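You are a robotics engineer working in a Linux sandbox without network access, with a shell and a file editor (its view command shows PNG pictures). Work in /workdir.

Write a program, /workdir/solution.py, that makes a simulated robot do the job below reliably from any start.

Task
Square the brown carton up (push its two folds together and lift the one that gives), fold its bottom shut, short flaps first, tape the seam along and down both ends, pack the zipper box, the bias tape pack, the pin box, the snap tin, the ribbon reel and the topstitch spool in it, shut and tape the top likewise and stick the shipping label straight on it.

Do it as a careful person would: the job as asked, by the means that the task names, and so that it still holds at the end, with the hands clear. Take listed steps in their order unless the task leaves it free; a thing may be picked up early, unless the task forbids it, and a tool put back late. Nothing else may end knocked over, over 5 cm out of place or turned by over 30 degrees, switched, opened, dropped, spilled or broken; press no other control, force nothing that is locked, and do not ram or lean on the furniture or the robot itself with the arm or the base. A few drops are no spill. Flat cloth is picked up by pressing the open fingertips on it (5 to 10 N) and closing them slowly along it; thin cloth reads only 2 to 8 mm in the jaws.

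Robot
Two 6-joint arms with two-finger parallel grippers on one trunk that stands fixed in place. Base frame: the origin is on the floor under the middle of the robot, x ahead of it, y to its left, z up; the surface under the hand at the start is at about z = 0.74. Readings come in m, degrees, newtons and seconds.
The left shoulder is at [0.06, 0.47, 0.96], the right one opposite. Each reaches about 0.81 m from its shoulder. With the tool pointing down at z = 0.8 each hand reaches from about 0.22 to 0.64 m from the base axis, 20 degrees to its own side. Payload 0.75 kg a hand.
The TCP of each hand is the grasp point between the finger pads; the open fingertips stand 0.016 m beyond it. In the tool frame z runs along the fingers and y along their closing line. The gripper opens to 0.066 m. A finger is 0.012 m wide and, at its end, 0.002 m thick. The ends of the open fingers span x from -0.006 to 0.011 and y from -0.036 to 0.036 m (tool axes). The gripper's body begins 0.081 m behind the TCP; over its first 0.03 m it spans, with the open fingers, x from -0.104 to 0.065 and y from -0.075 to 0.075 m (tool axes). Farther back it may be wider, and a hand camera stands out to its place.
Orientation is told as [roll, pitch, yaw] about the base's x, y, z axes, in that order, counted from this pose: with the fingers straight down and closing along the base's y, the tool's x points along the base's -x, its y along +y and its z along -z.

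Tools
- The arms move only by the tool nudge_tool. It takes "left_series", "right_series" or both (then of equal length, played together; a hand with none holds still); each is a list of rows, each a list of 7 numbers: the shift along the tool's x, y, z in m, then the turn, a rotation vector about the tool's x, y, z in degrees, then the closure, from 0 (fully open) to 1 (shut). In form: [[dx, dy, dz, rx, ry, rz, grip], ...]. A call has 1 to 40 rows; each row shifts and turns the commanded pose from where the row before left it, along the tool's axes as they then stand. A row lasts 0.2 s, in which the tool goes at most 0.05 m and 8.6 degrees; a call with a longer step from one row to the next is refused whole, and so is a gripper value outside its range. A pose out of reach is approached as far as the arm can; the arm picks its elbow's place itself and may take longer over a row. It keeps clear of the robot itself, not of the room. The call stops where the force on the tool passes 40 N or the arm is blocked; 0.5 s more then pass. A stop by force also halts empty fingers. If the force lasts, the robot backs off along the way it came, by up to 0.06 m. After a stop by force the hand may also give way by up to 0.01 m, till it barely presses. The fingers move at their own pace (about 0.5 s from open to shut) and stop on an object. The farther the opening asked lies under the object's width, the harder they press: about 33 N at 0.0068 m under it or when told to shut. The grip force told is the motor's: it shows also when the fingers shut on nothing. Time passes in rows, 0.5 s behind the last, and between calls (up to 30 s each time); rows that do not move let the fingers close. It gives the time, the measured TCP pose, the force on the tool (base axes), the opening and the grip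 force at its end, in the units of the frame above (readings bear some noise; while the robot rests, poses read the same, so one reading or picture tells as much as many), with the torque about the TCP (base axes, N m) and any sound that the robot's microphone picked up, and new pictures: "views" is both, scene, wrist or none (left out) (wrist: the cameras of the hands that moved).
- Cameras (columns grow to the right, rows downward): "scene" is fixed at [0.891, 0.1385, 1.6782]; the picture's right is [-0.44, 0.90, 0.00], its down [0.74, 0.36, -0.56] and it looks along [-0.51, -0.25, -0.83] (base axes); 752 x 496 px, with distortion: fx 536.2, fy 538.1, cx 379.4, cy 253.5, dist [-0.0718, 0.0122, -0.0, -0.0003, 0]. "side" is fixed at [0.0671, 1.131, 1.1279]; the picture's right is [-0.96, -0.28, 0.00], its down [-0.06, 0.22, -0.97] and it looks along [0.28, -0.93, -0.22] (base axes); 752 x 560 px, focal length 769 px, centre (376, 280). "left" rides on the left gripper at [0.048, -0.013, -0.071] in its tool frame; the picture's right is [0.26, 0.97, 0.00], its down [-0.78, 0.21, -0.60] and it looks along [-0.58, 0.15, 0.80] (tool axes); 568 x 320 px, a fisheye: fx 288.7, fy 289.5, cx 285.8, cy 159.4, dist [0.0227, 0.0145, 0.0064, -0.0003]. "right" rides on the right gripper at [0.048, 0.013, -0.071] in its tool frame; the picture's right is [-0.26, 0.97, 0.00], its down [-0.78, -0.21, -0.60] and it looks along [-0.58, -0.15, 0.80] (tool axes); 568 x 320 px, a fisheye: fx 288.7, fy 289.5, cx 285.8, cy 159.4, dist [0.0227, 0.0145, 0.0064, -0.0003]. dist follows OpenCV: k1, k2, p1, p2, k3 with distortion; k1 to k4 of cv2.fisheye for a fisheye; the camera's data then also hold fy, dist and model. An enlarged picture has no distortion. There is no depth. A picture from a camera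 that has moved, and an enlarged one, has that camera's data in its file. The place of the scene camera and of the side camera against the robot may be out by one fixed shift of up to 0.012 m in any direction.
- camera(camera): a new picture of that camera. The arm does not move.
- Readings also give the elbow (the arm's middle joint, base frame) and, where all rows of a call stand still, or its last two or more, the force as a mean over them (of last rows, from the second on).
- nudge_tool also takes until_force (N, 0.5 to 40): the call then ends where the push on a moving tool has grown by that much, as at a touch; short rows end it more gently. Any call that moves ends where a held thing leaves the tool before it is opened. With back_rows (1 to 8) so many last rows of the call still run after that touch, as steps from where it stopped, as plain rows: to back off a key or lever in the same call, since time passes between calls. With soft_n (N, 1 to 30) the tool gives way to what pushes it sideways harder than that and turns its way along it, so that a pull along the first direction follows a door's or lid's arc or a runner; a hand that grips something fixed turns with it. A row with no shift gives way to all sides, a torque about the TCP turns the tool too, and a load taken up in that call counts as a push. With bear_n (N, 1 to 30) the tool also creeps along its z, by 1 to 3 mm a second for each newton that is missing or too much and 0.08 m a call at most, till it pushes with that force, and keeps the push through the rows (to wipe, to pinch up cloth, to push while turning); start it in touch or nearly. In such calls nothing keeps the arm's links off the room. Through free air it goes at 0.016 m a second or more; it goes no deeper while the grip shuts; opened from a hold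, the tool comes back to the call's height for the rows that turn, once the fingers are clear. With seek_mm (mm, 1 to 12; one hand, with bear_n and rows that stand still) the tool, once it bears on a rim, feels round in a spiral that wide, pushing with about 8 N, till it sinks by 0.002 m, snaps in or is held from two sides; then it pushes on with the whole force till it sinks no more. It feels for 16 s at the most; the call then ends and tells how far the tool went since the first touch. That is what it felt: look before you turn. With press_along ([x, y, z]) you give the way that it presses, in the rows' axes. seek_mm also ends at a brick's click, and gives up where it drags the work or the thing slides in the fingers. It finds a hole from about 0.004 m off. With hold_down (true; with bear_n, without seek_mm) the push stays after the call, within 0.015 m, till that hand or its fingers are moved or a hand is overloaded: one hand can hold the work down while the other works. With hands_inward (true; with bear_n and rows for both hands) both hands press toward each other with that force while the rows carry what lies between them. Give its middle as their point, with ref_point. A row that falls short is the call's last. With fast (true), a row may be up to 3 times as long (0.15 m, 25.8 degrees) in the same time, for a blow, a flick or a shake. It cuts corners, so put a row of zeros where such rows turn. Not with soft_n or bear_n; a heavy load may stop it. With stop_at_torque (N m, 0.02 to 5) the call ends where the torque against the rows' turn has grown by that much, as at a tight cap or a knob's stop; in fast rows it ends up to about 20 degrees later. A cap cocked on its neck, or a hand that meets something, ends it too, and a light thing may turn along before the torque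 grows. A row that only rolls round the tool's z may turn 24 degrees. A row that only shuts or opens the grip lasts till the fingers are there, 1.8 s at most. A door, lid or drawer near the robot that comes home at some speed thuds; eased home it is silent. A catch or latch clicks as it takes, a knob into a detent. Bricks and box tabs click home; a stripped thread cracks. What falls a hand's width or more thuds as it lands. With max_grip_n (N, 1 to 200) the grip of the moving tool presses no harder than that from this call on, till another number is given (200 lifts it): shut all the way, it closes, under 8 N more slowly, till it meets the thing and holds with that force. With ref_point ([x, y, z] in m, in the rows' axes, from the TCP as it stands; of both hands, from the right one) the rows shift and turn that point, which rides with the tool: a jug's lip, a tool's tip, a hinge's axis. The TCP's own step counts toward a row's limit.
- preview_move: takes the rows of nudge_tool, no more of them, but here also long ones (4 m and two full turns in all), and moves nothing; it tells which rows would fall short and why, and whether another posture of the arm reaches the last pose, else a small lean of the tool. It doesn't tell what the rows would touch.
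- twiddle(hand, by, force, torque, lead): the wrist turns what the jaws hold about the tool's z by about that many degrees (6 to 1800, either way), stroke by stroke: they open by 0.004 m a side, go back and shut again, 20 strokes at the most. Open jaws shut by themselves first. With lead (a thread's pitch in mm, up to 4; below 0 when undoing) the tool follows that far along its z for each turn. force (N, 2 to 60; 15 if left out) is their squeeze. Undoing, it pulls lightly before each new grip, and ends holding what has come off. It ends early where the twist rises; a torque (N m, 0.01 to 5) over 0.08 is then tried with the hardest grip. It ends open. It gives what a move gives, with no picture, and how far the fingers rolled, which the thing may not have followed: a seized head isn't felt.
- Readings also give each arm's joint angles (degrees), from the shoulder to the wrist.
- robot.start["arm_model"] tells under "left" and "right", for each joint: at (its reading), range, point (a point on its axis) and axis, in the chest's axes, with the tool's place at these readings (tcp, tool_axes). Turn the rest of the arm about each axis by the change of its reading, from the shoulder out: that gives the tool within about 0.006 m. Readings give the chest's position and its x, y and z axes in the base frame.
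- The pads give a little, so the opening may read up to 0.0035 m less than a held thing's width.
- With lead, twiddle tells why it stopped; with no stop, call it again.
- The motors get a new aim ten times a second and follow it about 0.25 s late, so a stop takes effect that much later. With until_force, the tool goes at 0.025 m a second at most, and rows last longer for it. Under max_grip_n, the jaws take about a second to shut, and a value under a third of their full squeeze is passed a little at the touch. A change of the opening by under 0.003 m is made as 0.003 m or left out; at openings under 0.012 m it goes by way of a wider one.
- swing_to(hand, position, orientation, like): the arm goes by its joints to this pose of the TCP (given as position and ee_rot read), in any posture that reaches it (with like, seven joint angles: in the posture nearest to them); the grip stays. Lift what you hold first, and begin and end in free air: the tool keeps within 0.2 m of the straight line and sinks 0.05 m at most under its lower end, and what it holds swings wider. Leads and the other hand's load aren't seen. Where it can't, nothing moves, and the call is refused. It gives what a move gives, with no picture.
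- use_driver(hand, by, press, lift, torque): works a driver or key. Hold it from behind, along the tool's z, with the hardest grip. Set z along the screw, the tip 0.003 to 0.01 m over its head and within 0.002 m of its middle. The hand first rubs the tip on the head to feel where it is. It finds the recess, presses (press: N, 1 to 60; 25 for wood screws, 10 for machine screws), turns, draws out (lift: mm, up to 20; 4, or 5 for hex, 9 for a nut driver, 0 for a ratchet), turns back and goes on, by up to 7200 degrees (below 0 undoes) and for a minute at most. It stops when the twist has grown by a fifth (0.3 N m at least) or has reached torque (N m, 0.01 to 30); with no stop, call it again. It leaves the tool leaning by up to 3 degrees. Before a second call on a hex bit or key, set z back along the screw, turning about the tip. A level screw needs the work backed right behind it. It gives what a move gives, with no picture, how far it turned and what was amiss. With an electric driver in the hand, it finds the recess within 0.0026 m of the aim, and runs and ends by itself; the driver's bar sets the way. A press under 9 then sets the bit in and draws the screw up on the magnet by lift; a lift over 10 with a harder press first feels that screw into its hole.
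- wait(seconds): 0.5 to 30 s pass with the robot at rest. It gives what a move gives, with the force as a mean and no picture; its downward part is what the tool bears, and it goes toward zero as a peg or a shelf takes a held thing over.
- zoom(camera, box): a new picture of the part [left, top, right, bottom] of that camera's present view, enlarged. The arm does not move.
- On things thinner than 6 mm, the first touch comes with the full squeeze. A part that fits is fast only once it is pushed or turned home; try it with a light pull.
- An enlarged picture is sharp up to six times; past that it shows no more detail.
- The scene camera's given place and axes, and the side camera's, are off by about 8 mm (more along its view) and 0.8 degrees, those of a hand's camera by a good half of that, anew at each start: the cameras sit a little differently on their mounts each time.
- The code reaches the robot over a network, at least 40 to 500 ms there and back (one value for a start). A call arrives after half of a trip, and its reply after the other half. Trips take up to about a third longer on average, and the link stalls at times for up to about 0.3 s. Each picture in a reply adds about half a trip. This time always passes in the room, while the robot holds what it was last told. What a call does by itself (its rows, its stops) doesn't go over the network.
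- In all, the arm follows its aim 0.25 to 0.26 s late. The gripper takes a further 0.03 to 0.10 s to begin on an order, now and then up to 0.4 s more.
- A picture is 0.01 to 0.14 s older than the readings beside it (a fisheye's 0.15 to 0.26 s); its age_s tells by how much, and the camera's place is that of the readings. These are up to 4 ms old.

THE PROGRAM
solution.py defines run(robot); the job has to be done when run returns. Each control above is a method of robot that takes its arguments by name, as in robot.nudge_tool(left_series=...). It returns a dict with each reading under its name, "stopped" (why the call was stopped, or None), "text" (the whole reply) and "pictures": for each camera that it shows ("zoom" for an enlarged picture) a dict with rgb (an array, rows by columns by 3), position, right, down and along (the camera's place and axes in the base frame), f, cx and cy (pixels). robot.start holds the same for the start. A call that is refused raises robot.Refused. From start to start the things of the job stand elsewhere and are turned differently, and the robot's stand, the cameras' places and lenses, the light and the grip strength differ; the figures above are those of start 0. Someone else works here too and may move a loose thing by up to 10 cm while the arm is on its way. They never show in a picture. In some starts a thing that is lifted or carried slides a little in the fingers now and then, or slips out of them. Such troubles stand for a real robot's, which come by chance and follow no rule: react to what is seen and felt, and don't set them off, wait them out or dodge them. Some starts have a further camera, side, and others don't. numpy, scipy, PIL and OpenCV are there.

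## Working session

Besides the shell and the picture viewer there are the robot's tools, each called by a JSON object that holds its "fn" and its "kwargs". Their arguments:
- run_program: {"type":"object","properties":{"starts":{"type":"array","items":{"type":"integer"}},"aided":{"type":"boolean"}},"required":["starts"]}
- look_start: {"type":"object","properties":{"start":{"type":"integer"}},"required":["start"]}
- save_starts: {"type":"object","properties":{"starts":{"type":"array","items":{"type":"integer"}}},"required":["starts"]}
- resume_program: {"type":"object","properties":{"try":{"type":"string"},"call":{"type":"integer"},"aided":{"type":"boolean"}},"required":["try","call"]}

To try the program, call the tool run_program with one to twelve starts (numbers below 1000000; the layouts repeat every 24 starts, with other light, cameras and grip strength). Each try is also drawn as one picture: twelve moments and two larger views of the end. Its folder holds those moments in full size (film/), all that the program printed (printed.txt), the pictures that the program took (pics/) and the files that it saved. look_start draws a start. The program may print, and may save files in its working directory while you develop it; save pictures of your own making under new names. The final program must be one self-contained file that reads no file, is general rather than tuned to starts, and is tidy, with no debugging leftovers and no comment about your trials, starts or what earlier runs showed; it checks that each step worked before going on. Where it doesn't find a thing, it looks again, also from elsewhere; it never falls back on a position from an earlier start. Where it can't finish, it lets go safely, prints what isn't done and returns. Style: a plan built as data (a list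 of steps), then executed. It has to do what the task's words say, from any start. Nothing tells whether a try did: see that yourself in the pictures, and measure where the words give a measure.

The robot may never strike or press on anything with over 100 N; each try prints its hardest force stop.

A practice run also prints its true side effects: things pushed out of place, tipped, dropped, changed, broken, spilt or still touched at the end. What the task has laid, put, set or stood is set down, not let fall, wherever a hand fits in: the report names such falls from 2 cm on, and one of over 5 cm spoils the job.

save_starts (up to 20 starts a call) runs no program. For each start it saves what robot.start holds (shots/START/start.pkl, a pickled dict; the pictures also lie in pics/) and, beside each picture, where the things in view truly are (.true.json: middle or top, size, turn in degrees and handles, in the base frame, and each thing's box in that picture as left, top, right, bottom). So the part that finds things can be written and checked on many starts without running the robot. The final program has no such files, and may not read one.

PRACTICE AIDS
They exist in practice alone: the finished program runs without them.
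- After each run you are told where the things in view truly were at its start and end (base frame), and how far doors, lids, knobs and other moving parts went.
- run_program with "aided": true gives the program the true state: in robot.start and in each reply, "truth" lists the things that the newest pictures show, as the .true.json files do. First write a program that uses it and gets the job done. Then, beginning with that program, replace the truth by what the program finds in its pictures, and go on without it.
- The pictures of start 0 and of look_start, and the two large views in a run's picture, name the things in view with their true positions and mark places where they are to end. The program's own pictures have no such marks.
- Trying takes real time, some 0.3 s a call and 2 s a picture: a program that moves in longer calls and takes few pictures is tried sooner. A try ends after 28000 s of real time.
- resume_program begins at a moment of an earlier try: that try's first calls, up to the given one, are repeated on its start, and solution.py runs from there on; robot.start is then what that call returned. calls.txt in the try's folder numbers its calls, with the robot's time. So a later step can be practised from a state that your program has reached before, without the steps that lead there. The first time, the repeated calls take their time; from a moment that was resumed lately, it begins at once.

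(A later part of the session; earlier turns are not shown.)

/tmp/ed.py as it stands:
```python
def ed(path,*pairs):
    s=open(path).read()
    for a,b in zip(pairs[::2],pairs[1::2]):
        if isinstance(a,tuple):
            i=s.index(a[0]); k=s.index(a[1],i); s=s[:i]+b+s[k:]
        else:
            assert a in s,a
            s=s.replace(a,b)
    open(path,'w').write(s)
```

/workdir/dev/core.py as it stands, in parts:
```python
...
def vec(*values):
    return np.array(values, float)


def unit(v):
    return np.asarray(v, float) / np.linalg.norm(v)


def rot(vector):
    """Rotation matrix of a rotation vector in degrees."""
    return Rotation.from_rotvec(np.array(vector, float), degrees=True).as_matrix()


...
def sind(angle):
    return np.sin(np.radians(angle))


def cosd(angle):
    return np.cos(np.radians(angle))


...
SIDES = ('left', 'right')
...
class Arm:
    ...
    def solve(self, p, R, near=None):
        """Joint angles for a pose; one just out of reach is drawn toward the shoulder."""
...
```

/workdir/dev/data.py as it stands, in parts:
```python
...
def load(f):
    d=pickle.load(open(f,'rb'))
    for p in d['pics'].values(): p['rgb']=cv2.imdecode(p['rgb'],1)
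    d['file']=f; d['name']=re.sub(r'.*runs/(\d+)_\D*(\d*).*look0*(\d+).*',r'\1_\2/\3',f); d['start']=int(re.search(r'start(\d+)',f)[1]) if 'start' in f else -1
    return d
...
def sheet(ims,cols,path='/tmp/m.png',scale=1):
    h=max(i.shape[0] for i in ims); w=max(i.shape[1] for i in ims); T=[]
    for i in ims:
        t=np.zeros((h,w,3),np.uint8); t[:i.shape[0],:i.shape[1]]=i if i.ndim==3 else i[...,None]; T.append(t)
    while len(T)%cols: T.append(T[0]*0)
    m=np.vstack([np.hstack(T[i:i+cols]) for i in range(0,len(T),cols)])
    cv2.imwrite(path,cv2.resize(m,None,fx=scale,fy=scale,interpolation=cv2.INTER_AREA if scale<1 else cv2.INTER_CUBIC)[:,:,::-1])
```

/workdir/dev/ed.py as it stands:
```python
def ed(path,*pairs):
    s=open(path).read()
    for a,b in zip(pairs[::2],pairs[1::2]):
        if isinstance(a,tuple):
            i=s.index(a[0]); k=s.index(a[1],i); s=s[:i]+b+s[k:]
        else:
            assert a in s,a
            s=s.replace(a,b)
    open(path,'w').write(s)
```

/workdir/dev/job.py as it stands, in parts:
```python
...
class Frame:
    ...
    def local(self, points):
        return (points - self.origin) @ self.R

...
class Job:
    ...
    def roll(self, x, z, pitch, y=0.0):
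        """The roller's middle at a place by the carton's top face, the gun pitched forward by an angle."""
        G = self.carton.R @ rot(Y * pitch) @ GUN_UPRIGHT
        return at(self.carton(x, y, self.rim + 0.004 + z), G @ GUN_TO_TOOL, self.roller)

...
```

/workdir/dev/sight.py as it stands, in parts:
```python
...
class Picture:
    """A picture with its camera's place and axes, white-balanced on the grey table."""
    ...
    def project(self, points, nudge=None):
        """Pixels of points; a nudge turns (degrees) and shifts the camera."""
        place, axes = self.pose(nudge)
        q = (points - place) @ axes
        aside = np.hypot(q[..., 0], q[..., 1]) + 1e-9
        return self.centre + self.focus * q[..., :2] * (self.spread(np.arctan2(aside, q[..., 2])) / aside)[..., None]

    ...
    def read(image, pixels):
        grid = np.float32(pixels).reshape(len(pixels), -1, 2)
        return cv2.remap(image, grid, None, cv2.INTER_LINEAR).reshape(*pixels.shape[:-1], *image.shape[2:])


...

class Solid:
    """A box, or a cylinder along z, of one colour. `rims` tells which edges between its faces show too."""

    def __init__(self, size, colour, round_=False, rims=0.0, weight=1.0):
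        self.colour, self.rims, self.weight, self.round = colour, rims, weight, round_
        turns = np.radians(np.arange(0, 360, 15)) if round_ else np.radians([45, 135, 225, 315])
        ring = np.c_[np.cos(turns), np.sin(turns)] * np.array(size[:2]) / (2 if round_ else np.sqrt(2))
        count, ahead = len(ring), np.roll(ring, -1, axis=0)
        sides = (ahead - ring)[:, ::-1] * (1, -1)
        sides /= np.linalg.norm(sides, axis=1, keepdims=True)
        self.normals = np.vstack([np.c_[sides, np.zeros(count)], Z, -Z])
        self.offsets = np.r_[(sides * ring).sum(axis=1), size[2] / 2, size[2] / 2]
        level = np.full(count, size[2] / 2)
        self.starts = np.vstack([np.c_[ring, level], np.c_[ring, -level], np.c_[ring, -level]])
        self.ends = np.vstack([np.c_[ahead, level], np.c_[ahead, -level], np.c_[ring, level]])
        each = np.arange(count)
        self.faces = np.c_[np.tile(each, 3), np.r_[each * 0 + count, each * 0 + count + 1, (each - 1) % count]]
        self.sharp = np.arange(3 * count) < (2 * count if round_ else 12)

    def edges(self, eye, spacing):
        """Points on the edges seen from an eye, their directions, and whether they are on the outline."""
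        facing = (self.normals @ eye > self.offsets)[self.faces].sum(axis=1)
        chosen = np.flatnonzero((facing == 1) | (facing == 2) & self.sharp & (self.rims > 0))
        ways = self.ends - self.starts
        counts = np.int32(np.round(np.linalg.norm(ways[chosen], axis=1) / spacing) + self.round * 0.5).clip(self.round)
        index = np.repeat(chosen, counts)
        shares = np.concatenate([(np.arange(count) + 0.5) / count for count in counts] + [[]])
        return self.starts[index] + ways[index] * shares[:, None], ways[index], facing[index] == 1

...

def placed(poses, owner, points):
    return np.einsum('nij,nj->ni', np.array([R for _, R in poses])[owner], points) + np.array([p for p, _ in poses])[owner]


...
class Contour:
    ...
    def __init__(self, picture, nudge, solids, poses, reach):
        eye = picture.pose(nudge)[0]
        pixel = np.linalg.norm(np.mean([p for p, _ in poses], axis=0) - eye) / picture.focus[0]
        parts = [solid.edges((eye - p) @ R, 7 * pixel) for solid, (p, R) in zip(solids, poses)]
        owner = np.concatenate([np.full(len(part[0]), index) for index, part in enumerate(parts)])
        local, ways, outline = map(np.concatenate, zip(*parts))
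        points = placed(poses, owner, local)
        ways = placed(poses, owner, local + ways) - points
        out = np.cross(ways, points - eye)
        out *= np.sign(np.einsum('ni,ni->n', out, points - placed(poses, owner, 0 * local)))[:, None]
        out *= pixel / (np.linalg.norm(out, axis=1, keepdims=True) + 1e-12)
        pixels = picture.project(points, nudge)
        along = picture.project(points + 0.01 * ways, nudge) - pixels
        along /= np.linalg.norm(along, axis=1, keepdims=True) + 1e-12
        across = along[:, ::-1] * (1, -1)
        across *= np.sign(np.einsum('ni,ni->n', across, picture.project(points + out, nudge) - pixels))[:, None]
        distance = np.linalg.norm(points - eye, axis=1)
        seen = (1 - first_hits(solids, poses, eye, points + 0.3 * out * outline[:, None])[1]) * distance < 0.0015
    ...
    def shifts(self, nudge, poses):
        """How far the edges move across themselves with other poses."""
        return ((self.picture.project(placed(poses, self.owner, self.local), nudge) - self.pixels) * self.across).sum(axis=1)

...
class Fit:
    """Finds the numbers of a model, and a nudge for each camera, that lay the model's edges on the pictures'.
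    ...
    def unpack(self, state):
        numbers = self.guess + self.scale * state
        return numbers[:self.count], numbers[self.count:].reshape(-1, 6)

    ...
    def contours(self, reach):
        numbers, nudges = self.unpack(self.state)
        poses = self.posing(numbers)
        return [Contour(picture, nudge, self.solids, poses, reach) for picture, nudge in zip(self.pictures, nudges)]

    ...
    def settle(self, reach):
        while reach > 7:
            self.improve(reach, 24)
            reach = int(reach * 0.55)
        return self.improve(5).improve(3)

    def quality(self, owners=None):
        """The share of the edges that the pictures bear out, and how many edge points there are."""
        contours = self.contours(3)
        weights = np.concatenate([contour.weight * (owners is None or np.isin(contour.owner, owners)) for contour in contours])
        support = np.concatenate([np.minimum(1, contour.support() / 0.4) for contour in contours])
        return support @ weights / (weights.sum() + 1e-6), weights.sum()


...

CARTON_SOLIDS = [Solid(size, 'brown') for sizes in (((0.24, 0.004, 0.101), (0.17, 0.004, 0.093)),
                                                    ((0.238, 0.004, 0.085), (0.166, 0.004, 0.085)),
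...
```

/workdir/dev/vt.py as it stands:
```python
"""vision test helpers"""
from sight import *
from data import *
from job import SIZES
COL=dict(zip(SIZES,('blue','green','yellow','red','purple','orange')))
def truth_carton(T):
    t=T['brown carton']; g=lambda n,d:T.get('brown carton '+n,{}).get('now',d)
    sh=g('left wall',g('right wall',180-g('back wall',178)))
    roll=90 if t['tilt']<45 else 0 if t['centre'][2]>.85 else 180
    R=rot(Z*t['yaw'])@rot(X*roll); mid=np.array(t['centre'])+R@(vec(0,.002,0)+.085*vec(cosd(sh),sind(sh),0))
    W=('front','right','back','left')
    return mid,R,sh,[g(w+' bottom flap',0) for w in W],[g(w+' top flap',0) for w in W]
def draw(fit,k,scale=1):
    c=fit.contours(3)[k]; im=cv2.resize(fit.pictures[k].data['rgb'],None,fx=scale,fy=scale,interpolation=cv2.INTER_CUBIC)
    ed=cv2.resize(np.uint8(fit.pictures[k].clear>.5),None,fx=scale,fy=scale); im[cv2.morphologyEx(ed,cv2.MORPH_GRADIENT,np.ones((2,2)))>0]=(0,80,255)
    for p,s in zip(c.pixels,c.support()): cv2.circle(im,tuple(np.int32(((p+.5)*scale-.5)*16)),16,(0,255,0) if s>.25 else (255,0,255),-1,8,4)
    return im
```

View /tmp/m.png

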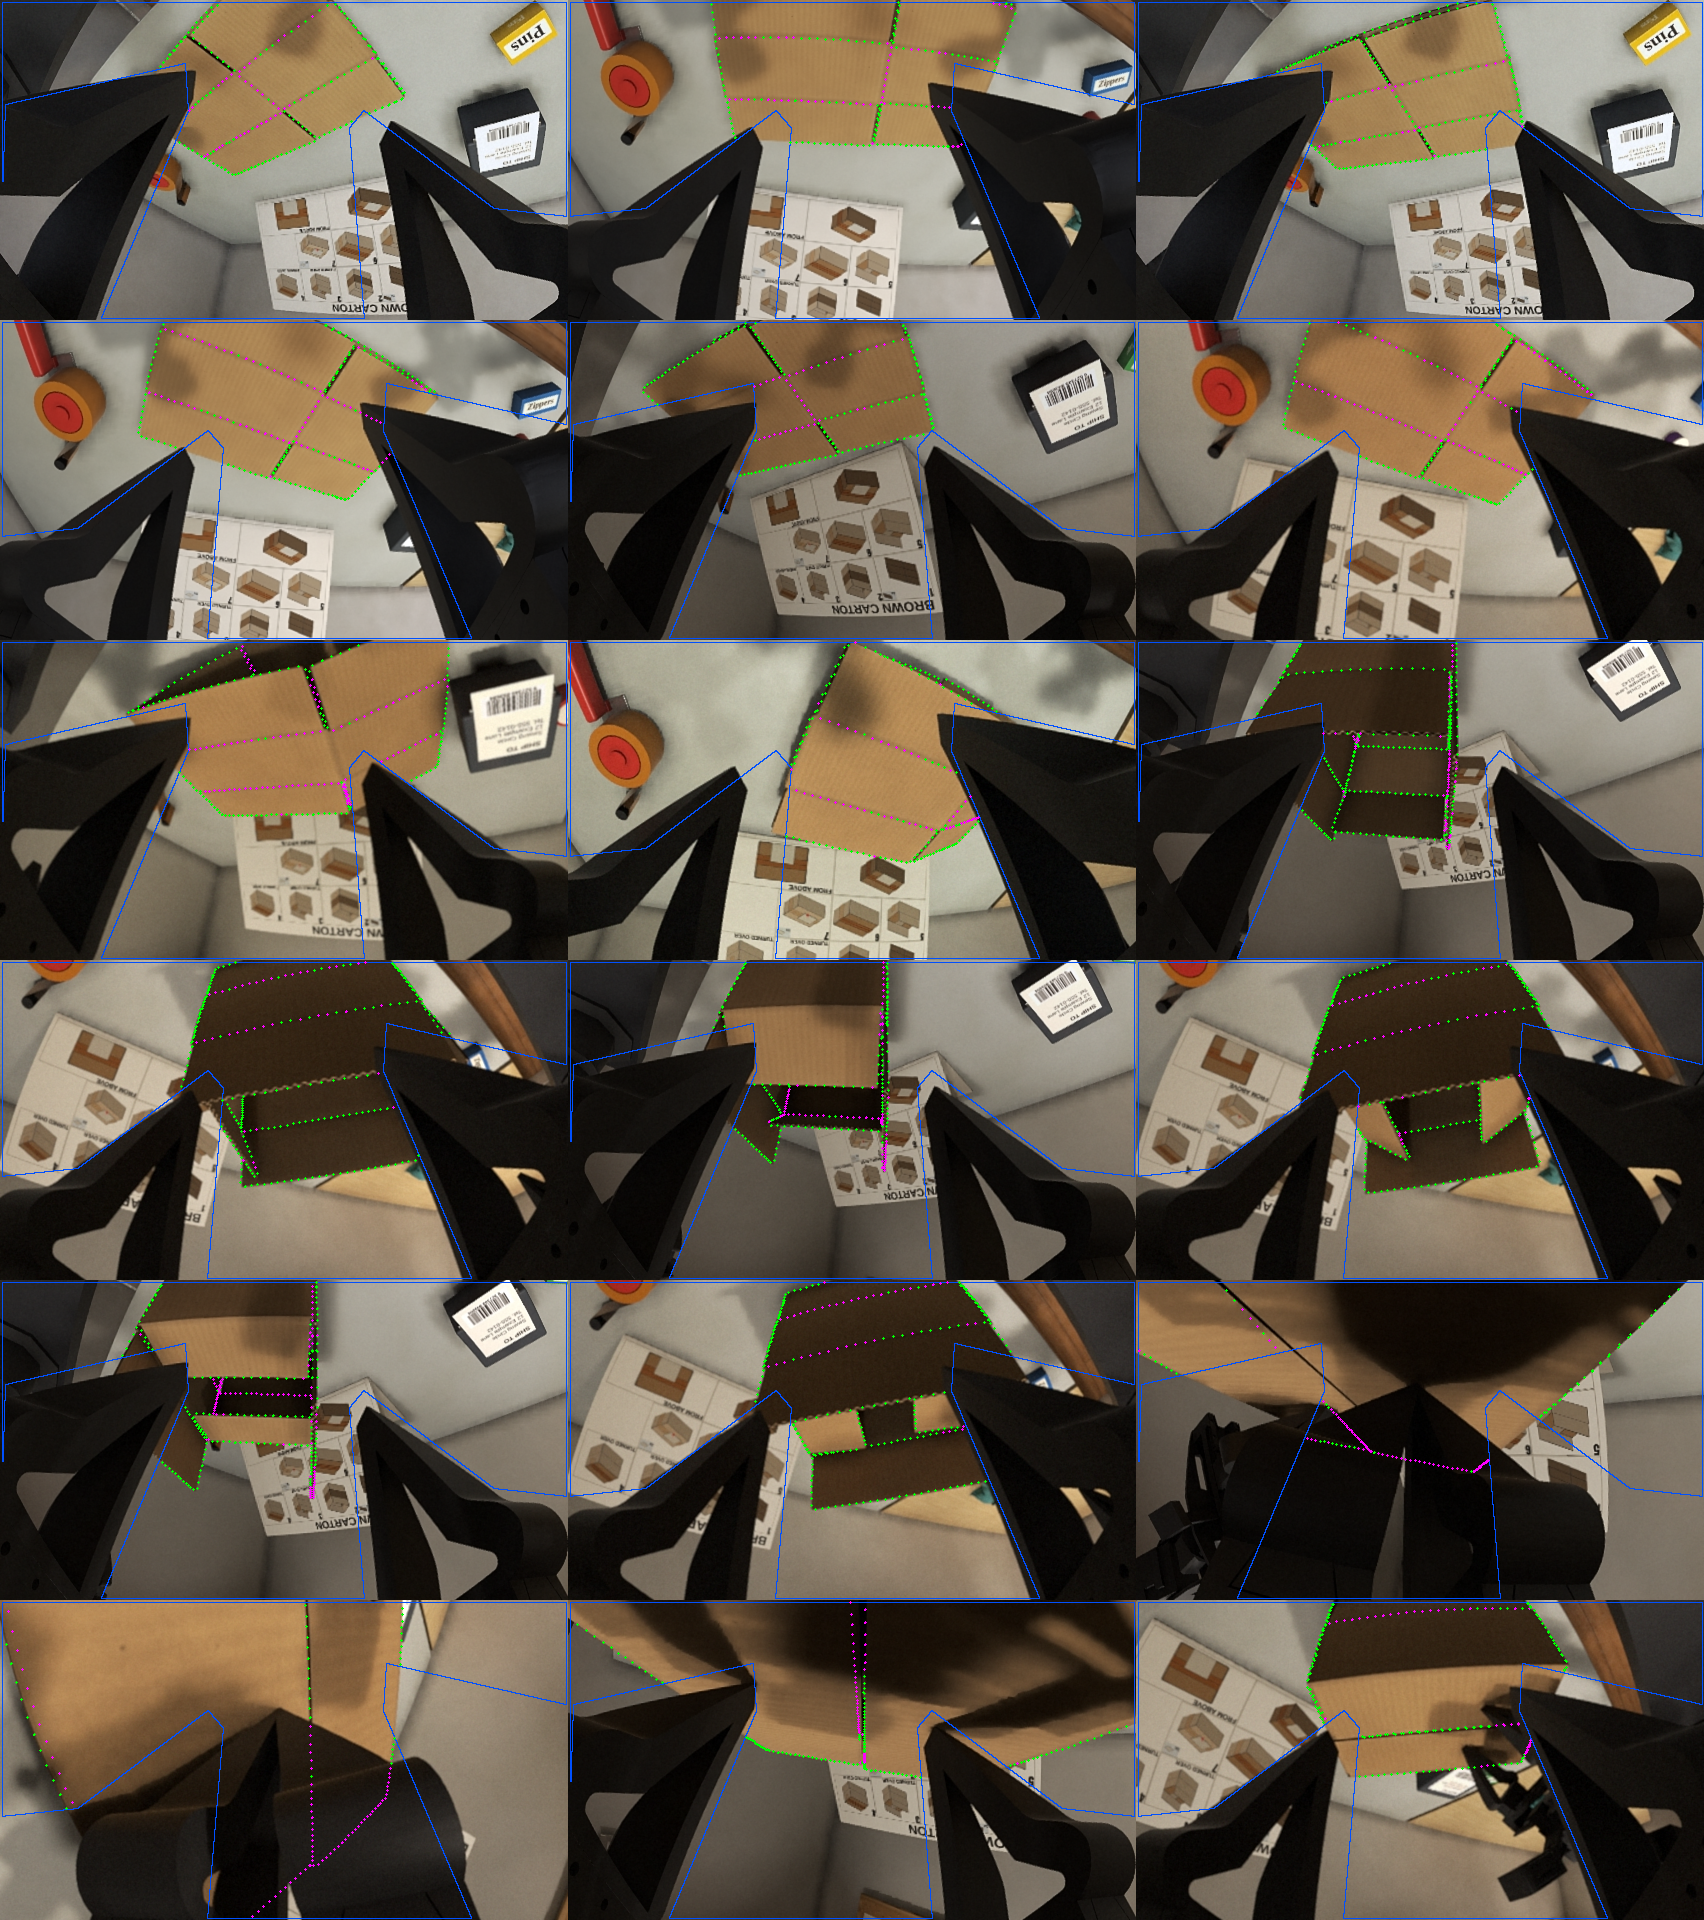

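```bash
cd /workdir/dev; python3 - <<'E'
from vt import *
ims=[]
for s in SIDES:
    acc=[]
    for k in range(24):
        S=pickle.load(open(f'../shots/{k}/start.pkl','rb')); acc.append(S['pictures'][s]['rgb'])
        if k<3:
            a=Arm(s); a.read(S); p=S['pictures'][s]; print(s,np.round(a.R.T@(p['position']-a.p)*1000,1),np.round(a.R.T@p['along'],3),np.round(a.R.T@p['right'],3),p['f'],p['cx'],p['cy'],S[s+'_width'])
    P=Picture(S['pictures'][s],s); a.read(S)
    im=cv2.resize(np.uint8(255*(acc[-1]/255)**.5),None,fx=1.6,fy=1.6,interpolation=cv2.INTER_CUBIC)
    for y in(-.033,.033):
        for x in(-.006,.006): cv2.circle(im,tuple(np.int32(P.project(a.p+a.R@vec(x,y,.016))*1.6)),3,(255,0,0),-1)
        for z in np.arange(-.06,.016,.01): cv2.circle(im,tuple(np.int32(P.project(a.p+a.R@vec(0,y,z))*1.6)),2,(0,255,0),-1)
    ims+=[im,cv2.resize(np.uint8(255*np.mean([a.max(2)>60 for a in acc],0)),None,fx=1.6,fy=1.6)]
sheet(ims,2)
E
```

```text
left [ 48.3 -12.7 -71.3] [-0.576  0.152  0.803] [0.256 0.967 0.001] 288.7 285.8 159.4 0.0659
left [ 48.1 -12.6 -71.3] [-0.575  0.154  0.803] [ 0.257  0.966 -0.001] 288.7 285.8 159.4 0.0659
left [ 47.4 -12.4 -70. ] [-0.575  0.154  0.803] [ 0.257  0.966 -0.001] 288.7 285.8 159.4 0.066
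right [ 48.3  12.9 -71. ] [-0.576 -0.153  0.803] [-0.257  0.966 -0.   ] 288.7 285.8 159.4 0.0659
right [ 48.   12.8 -71.2] [-0.577 -0.152  0.803] [-0.254  0.967  0.   ] 288.7 285.8 159.4 0.0659
right [ 48.1  12.8 -71.4] [-0.577 -0.151  0.803] [-0.255  0.967 -0.001] 288.7 285.8 159.4 0.066
```

View /tmp/m.png

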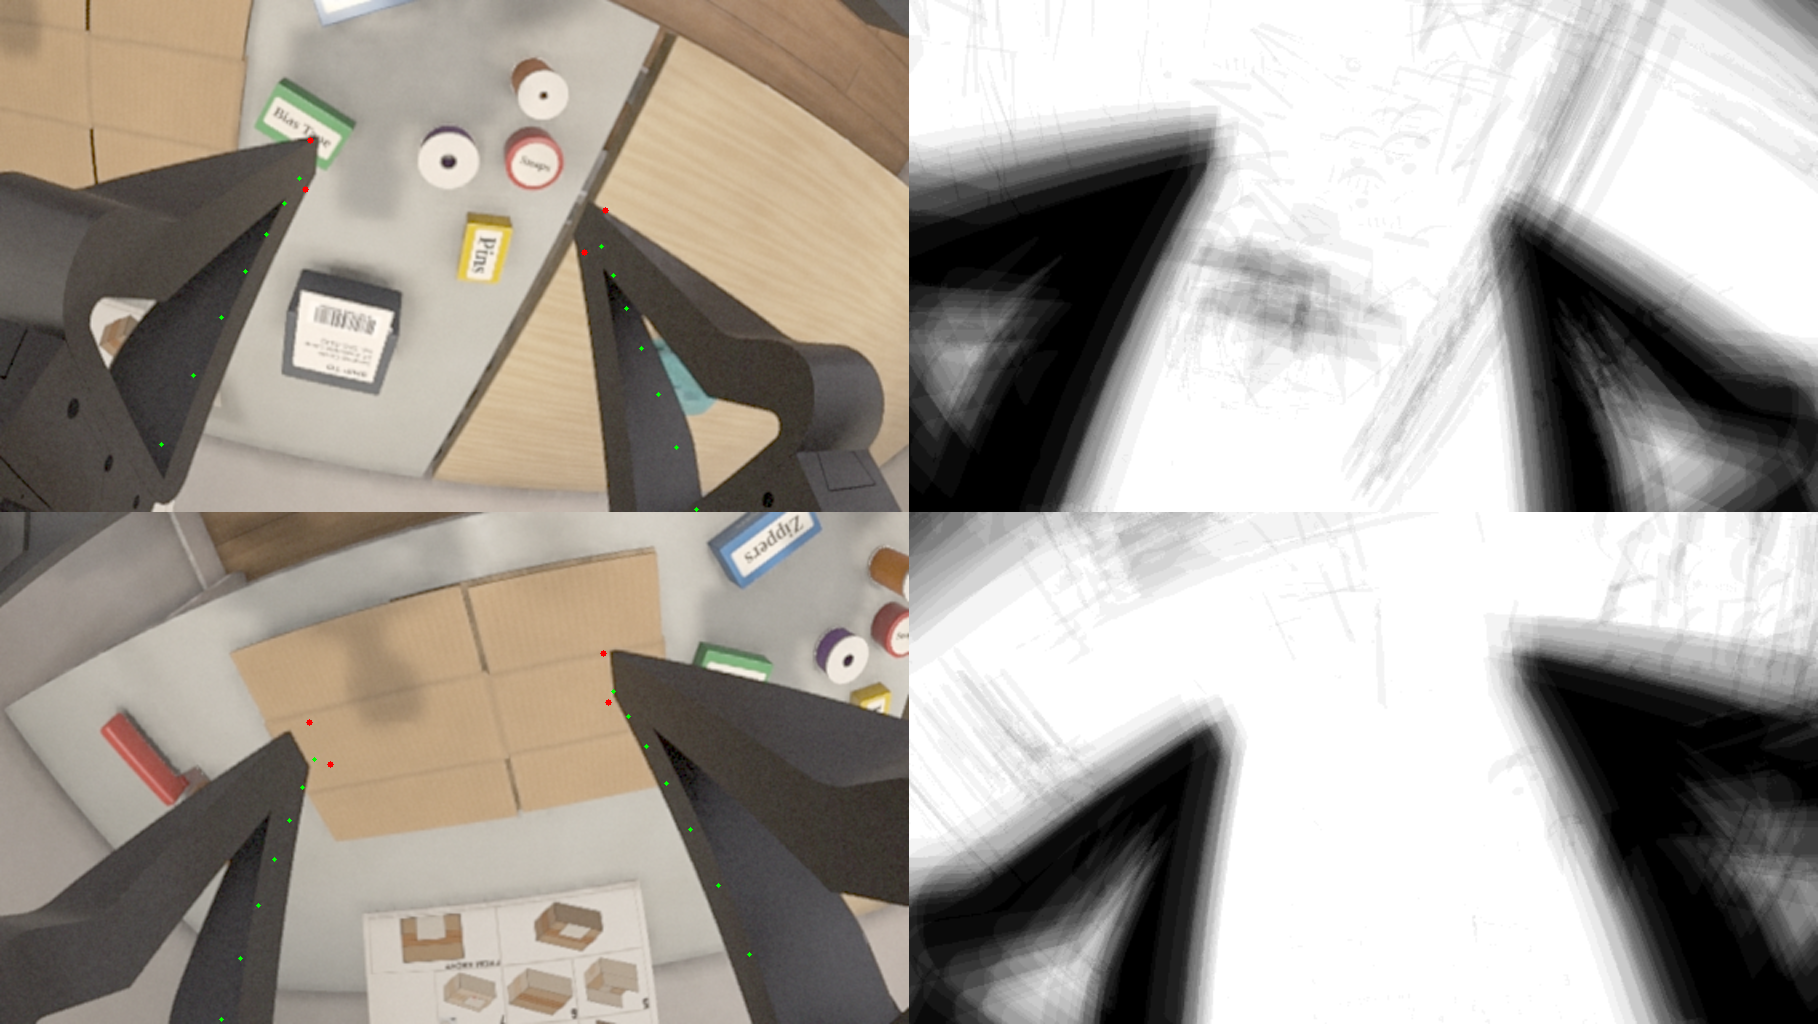

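```bash
cd /workdir/dev; python3 - <<'E'
from ed import ed
ed('sight.py',
('class Solid:','    def edges(self'),'''class Solid:
    """A convex body of one colour between two rings of corners. `rims` tells how much its inner edges count."""

    def __init__(self, lower, upper, colour, rims=0.0, weight=1.0):
        self.colour, self.rims, self.weight, self.round = colour, rims, weight, len(lower) > 4
        self.corners = np.vstack([lower, upper])
        each = np.arange(len(lower))
        ahead, count = np.roll(each, -1), len(lower)
        sides = np.cross(lower[ahead] - lower, upper - lower)
        self.normals = np.vstack([sides / np.linalg.norm(sides, axis=1, keepdims=True), Z, -Z])
        self.offsets = (self.corners @ self.normals.T).max(axis=0)
        self.starts, self.ends = np.vstack([upper, lower, lower]), np.vstack([upper[ahead], lower[ahead], upper])
        self.faces = np.c_[np.tile(each, 3), np.r_[[count] * count, [count + 1] * count, np.roll(each, 1)]]
        self.sharp = np.arange(3 * count) < (2 * count if self.round else 12)

''',
"def placed(poses",'''def oblong(length, width, height, aside=0.0):
    return np.array([(x * length / 2, y * width / 2 + aside, height) for x, y in ((1, 1), (-1, 1), (-1, -1), (1, -1))])


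def box(length, width, height, colour, **options):
    return Solid(oblong(length, width, -height / 2), oblong(length, width, height / 2), colour, **options)


def disc(diameter, height, colour, **options):
    ring = np.array([(cosd(turn), sind(turn), 0) for turn in range(0, 360, 15)]) * diameter * 0.503
    return Solid(ring - Z * height / 2, ring + Z * height / 2, colour, **options)


def placed(poses''',
"Solid(size, 'brown') for sizes","box(*size, 'brown') for sizes",
"out *= np.sign(np.einsum('ni,ni->n', out, points - placed(poses, owner, 0 * local)))[:, None]",
"middles = placed(poses, owner, np.array([solid.corners.mean(axis=0) for solid in solids])[owner])\n        out *= np.sign(np.einsum('ni,ni->n', out, points - middles))[:, None]")
E
cat > t_finger.py <<'E'
from vt import *
def toolpic(p,s):
    g=-1 if s=='left' else 1; al=unit([-.5755,-.153*g,.803]); r=unit([-.2565*g,.9665,0])
    return Picture(dict(p,position=vec(.0482,.0127*g,-.0712),along=al,right=r,down=np.cross(al,r)))
PP=[(s,toolpic(pickle.load(open(f'../shots/{k}/start.pkl','rb'))['pictures'][s],s)) for k in range(24) for s in SIDES]
def run(sx,sy,w=.012,t=.002,L=.04,z=.016):
    f=Solid(oblong(w+2*sx*L,t+sy*L,-L,(t+sy*L)/2),oblong(w,t,0,t/2),'dark')
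    poses=[(vec(0,.033,z),np.eye(3)),(vec(0,-.033,z),rot(Z*180))]
    return [Fit([P],[f,f],lambda n:poses,[],[],(.3,.003)).settle(28) for s,P in PP]
if __name__=='__main__':
  for sx,sy in ((.2,.47),(.25,.47),(.3,.47),(.25,.35),(.25,.6)):
    Fs=run(sx,sy); N=np.array([F.unpack(F.state)[1][0] for F in Fs]); q=np.array([F.quality()[0] for F in Fs])
    print(sx,sy,'q %.3f'%q.mean(),[ (np.round(N[i::2,:3].mean(0),2),np.round(N[i::2,3:].mean(0)*1000,1)) for i in(0,1)],np.round(N[:,3:].std(0)*1000,1))
    if (sx,sy)==(.25,.47): sheet([draw(F,0) for F in Fs[:6]],3)
E
python3 t_finger.py
```

```text
0.2 0.47 q 0.576 [(array([-0.  , -0.17,  0.14]), array([-3.4,  1.2,  4.6])), (array([-0.03, -0.19, -0.04]), array([-3.8, -0. ,  5. ]))] [3.2 2.4 3.8]
0.25 0.47 q 0.433 [(array([-0.01, -0.13,  0.  ]), array([-2.7,  0.6,  3.9])), (array([ 0.03, -0.11, -0.01]), array([-3.5,  0.9,  5. ]))] [2.8 2.5 3.3]
0.3 0.47 q 0.322 [(array([-0.04,  0.01, -0.01]), array([-1.8,  0. ,  2.2])), (array([ 0.05,  0.02, -0.04]), array([-3. ,  1. ,  4.4]))] [2.4 2.6 3.7]
0.25 0.35 q 0.527 [(array([-0.02, -0.25, -0.06]), array([-3.2,  0.9,  4.9])), (array([-0.07, -0.24,  0.23]), array([-3.9,  0.5,  5.9]))] [2.9 2.3 3.2]
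0.25 0.6 q 0.355 [(array([ 0.02,  0.02, -0.05]), array([-2.7,  0.1,  3.2])), (array([ 0.03, -0.02, -0.04]), array([-3.,  1.,  4.]))] [2.4 2.4 3.1]
```

View /tmp/m.png

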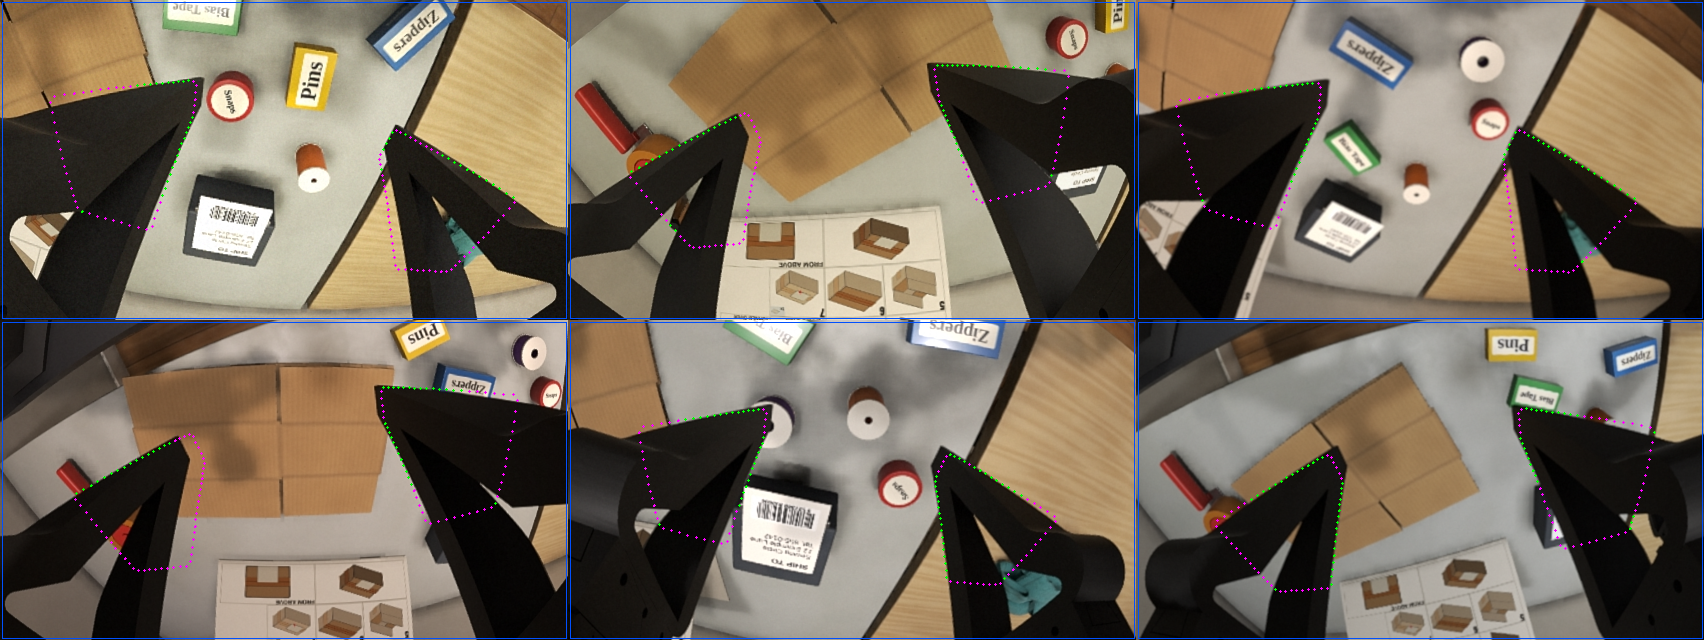

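```bash
cd /workdir/dev; cat > t_finger2.py <<'E'
from t_finger import *
def ring(xa,xb,t,z): return np.array([(xb,t,z),(xa,t,z),(xa,0,z),(xb,0,z)])
def shape(v,L=.035):
    xa,xb,sa,sb,sy,t,z,y=v
    lo,up=ring(xa-sa*L,xb+sb*L,t+sy*L,-L),ring(xa,xb,t,0)
    m=lambda r:(r*(1,-1,1))[::-1]
    return [Solid(lo,up,'dark'),Solid(m(lo),m(up),'dark')],[(vec(0,y,z),np.eye(3)),(vec(0,-y,z),np.eye(3))]
v=vec(-.006,.006,.08,.2,.45,.002,.016,.033); sc=vec(.001,.001,.05,.05,.08,.001,.001,.0003)
for it in range(5):
    so,po=shape(v); Fs=[Fit([P],so,lambda n:po,[],[],(.3,.003)).settle(28) for s,P in PP]
    N=np.array([F.unpack(F.state)[1][0] for F in Fs]); print(np.round(v,4),'q %.3f'%np.mean([F.quality()[0] for F in Fs]),np.round(N[:,3:].mean(0)*1000,1),np.round((N[1::2,4].mean()-N[::2,4].mean())*500,1),np.round(N[:,3:].std(0)*1000,1))
    H=np.eye(8)*3; g=np.zeros(8)
    for F in Fs:
        c=F.contours(6)[0]; nud=F.unpack(F.state)[1][0]; k=(c.strengths*np.exp(-c.offsets**2/30)).argmax(1); i=np.arange(len(k)); d=c.offsets[i,k]; w=(c.strengths[i,k]>.3)/(1+d**2/4)*(c.local[:,2]>-.0349)*.2
        A=[]
        for e in np.eye(8)*sc*.1:
            s2,p2=shape(v+e); loc=c.local.copy()
            for j in range(len(loc)):
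                S=so[c.owner[j]]; ways=S.ends-S.starts; u=((loc[j]-S.starts)*ways).sum(1)/(ways**2).sum(1); m=np.linalg.norm(S.starts+ways*u[:,None]-loc[j],axis=1).argmin(); S2=s2[c.owner[j]]; loc[j]=S2.starts[m]+(S2.ends-S2.starts)[m]*u[m]
            A.append(((c.picture.project(placed(p2,c.owner,loc),nud)-c.pixels)*c.across).sum(1)*10)
        A=np.array(A).T; B=np.array([c.shifts(nud+e*F.scale*.01,po)*100 for e in np.eye(6)]).T
        M=np.c_[A,B]; HH=M.T@(M*w[:,None]); gg=M.T@(w*d); HH[8:,8:]+=np.eye(6); gg[8:]-=F.state
        K=HH[:8,8:]@np.linalg.inv(HH[8:,8:]); H+=HH[:8,:8]-K@HH[8:,:8]; g+=gg[:8]-K@gg[8:]
    v=v+sc*np.linalg.solve(H,g)
sheet([draw(F,0) for F in Fs[:6]],3)
E
python3 t_finger2.py
```

```text
[-0.006  0.006  0.08   0.2    0.45   0.002  0.016  0.033] q 0.661 [-2.6  0.4  1.4] -1.0 [3.6 2.6 3.8]
[-0.0039  0.0069  0.1424  0.227   0.3482  0.0012  0.0159  0.0333] q 0.711 [-1.8  0.4  0. ] -0.7 [3.7 2.6 4.1]
[-0.0026  0.0076  0.1699  0.2344  0.327   0.0008  0.0161  0.0334] q 0.708 [-1.1  0.4 -0.2] -0.6 [3.7 2.6 4.1]
[-0.0019  0.0083  0.18    0.2312  0.3361  0.      0.0162  0.0334] q 0.710 [-0.7  0.4 -0.1] -0.6 [3.7 2.6 4.1]
[-0.0015  0.0087  0.1829  0.2279  0.3477 -0.0005  0.0163  0.0333] q 0.650 [-0.6  0.5  0.5] -0.7 [3.4 2.5 3.2]
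```

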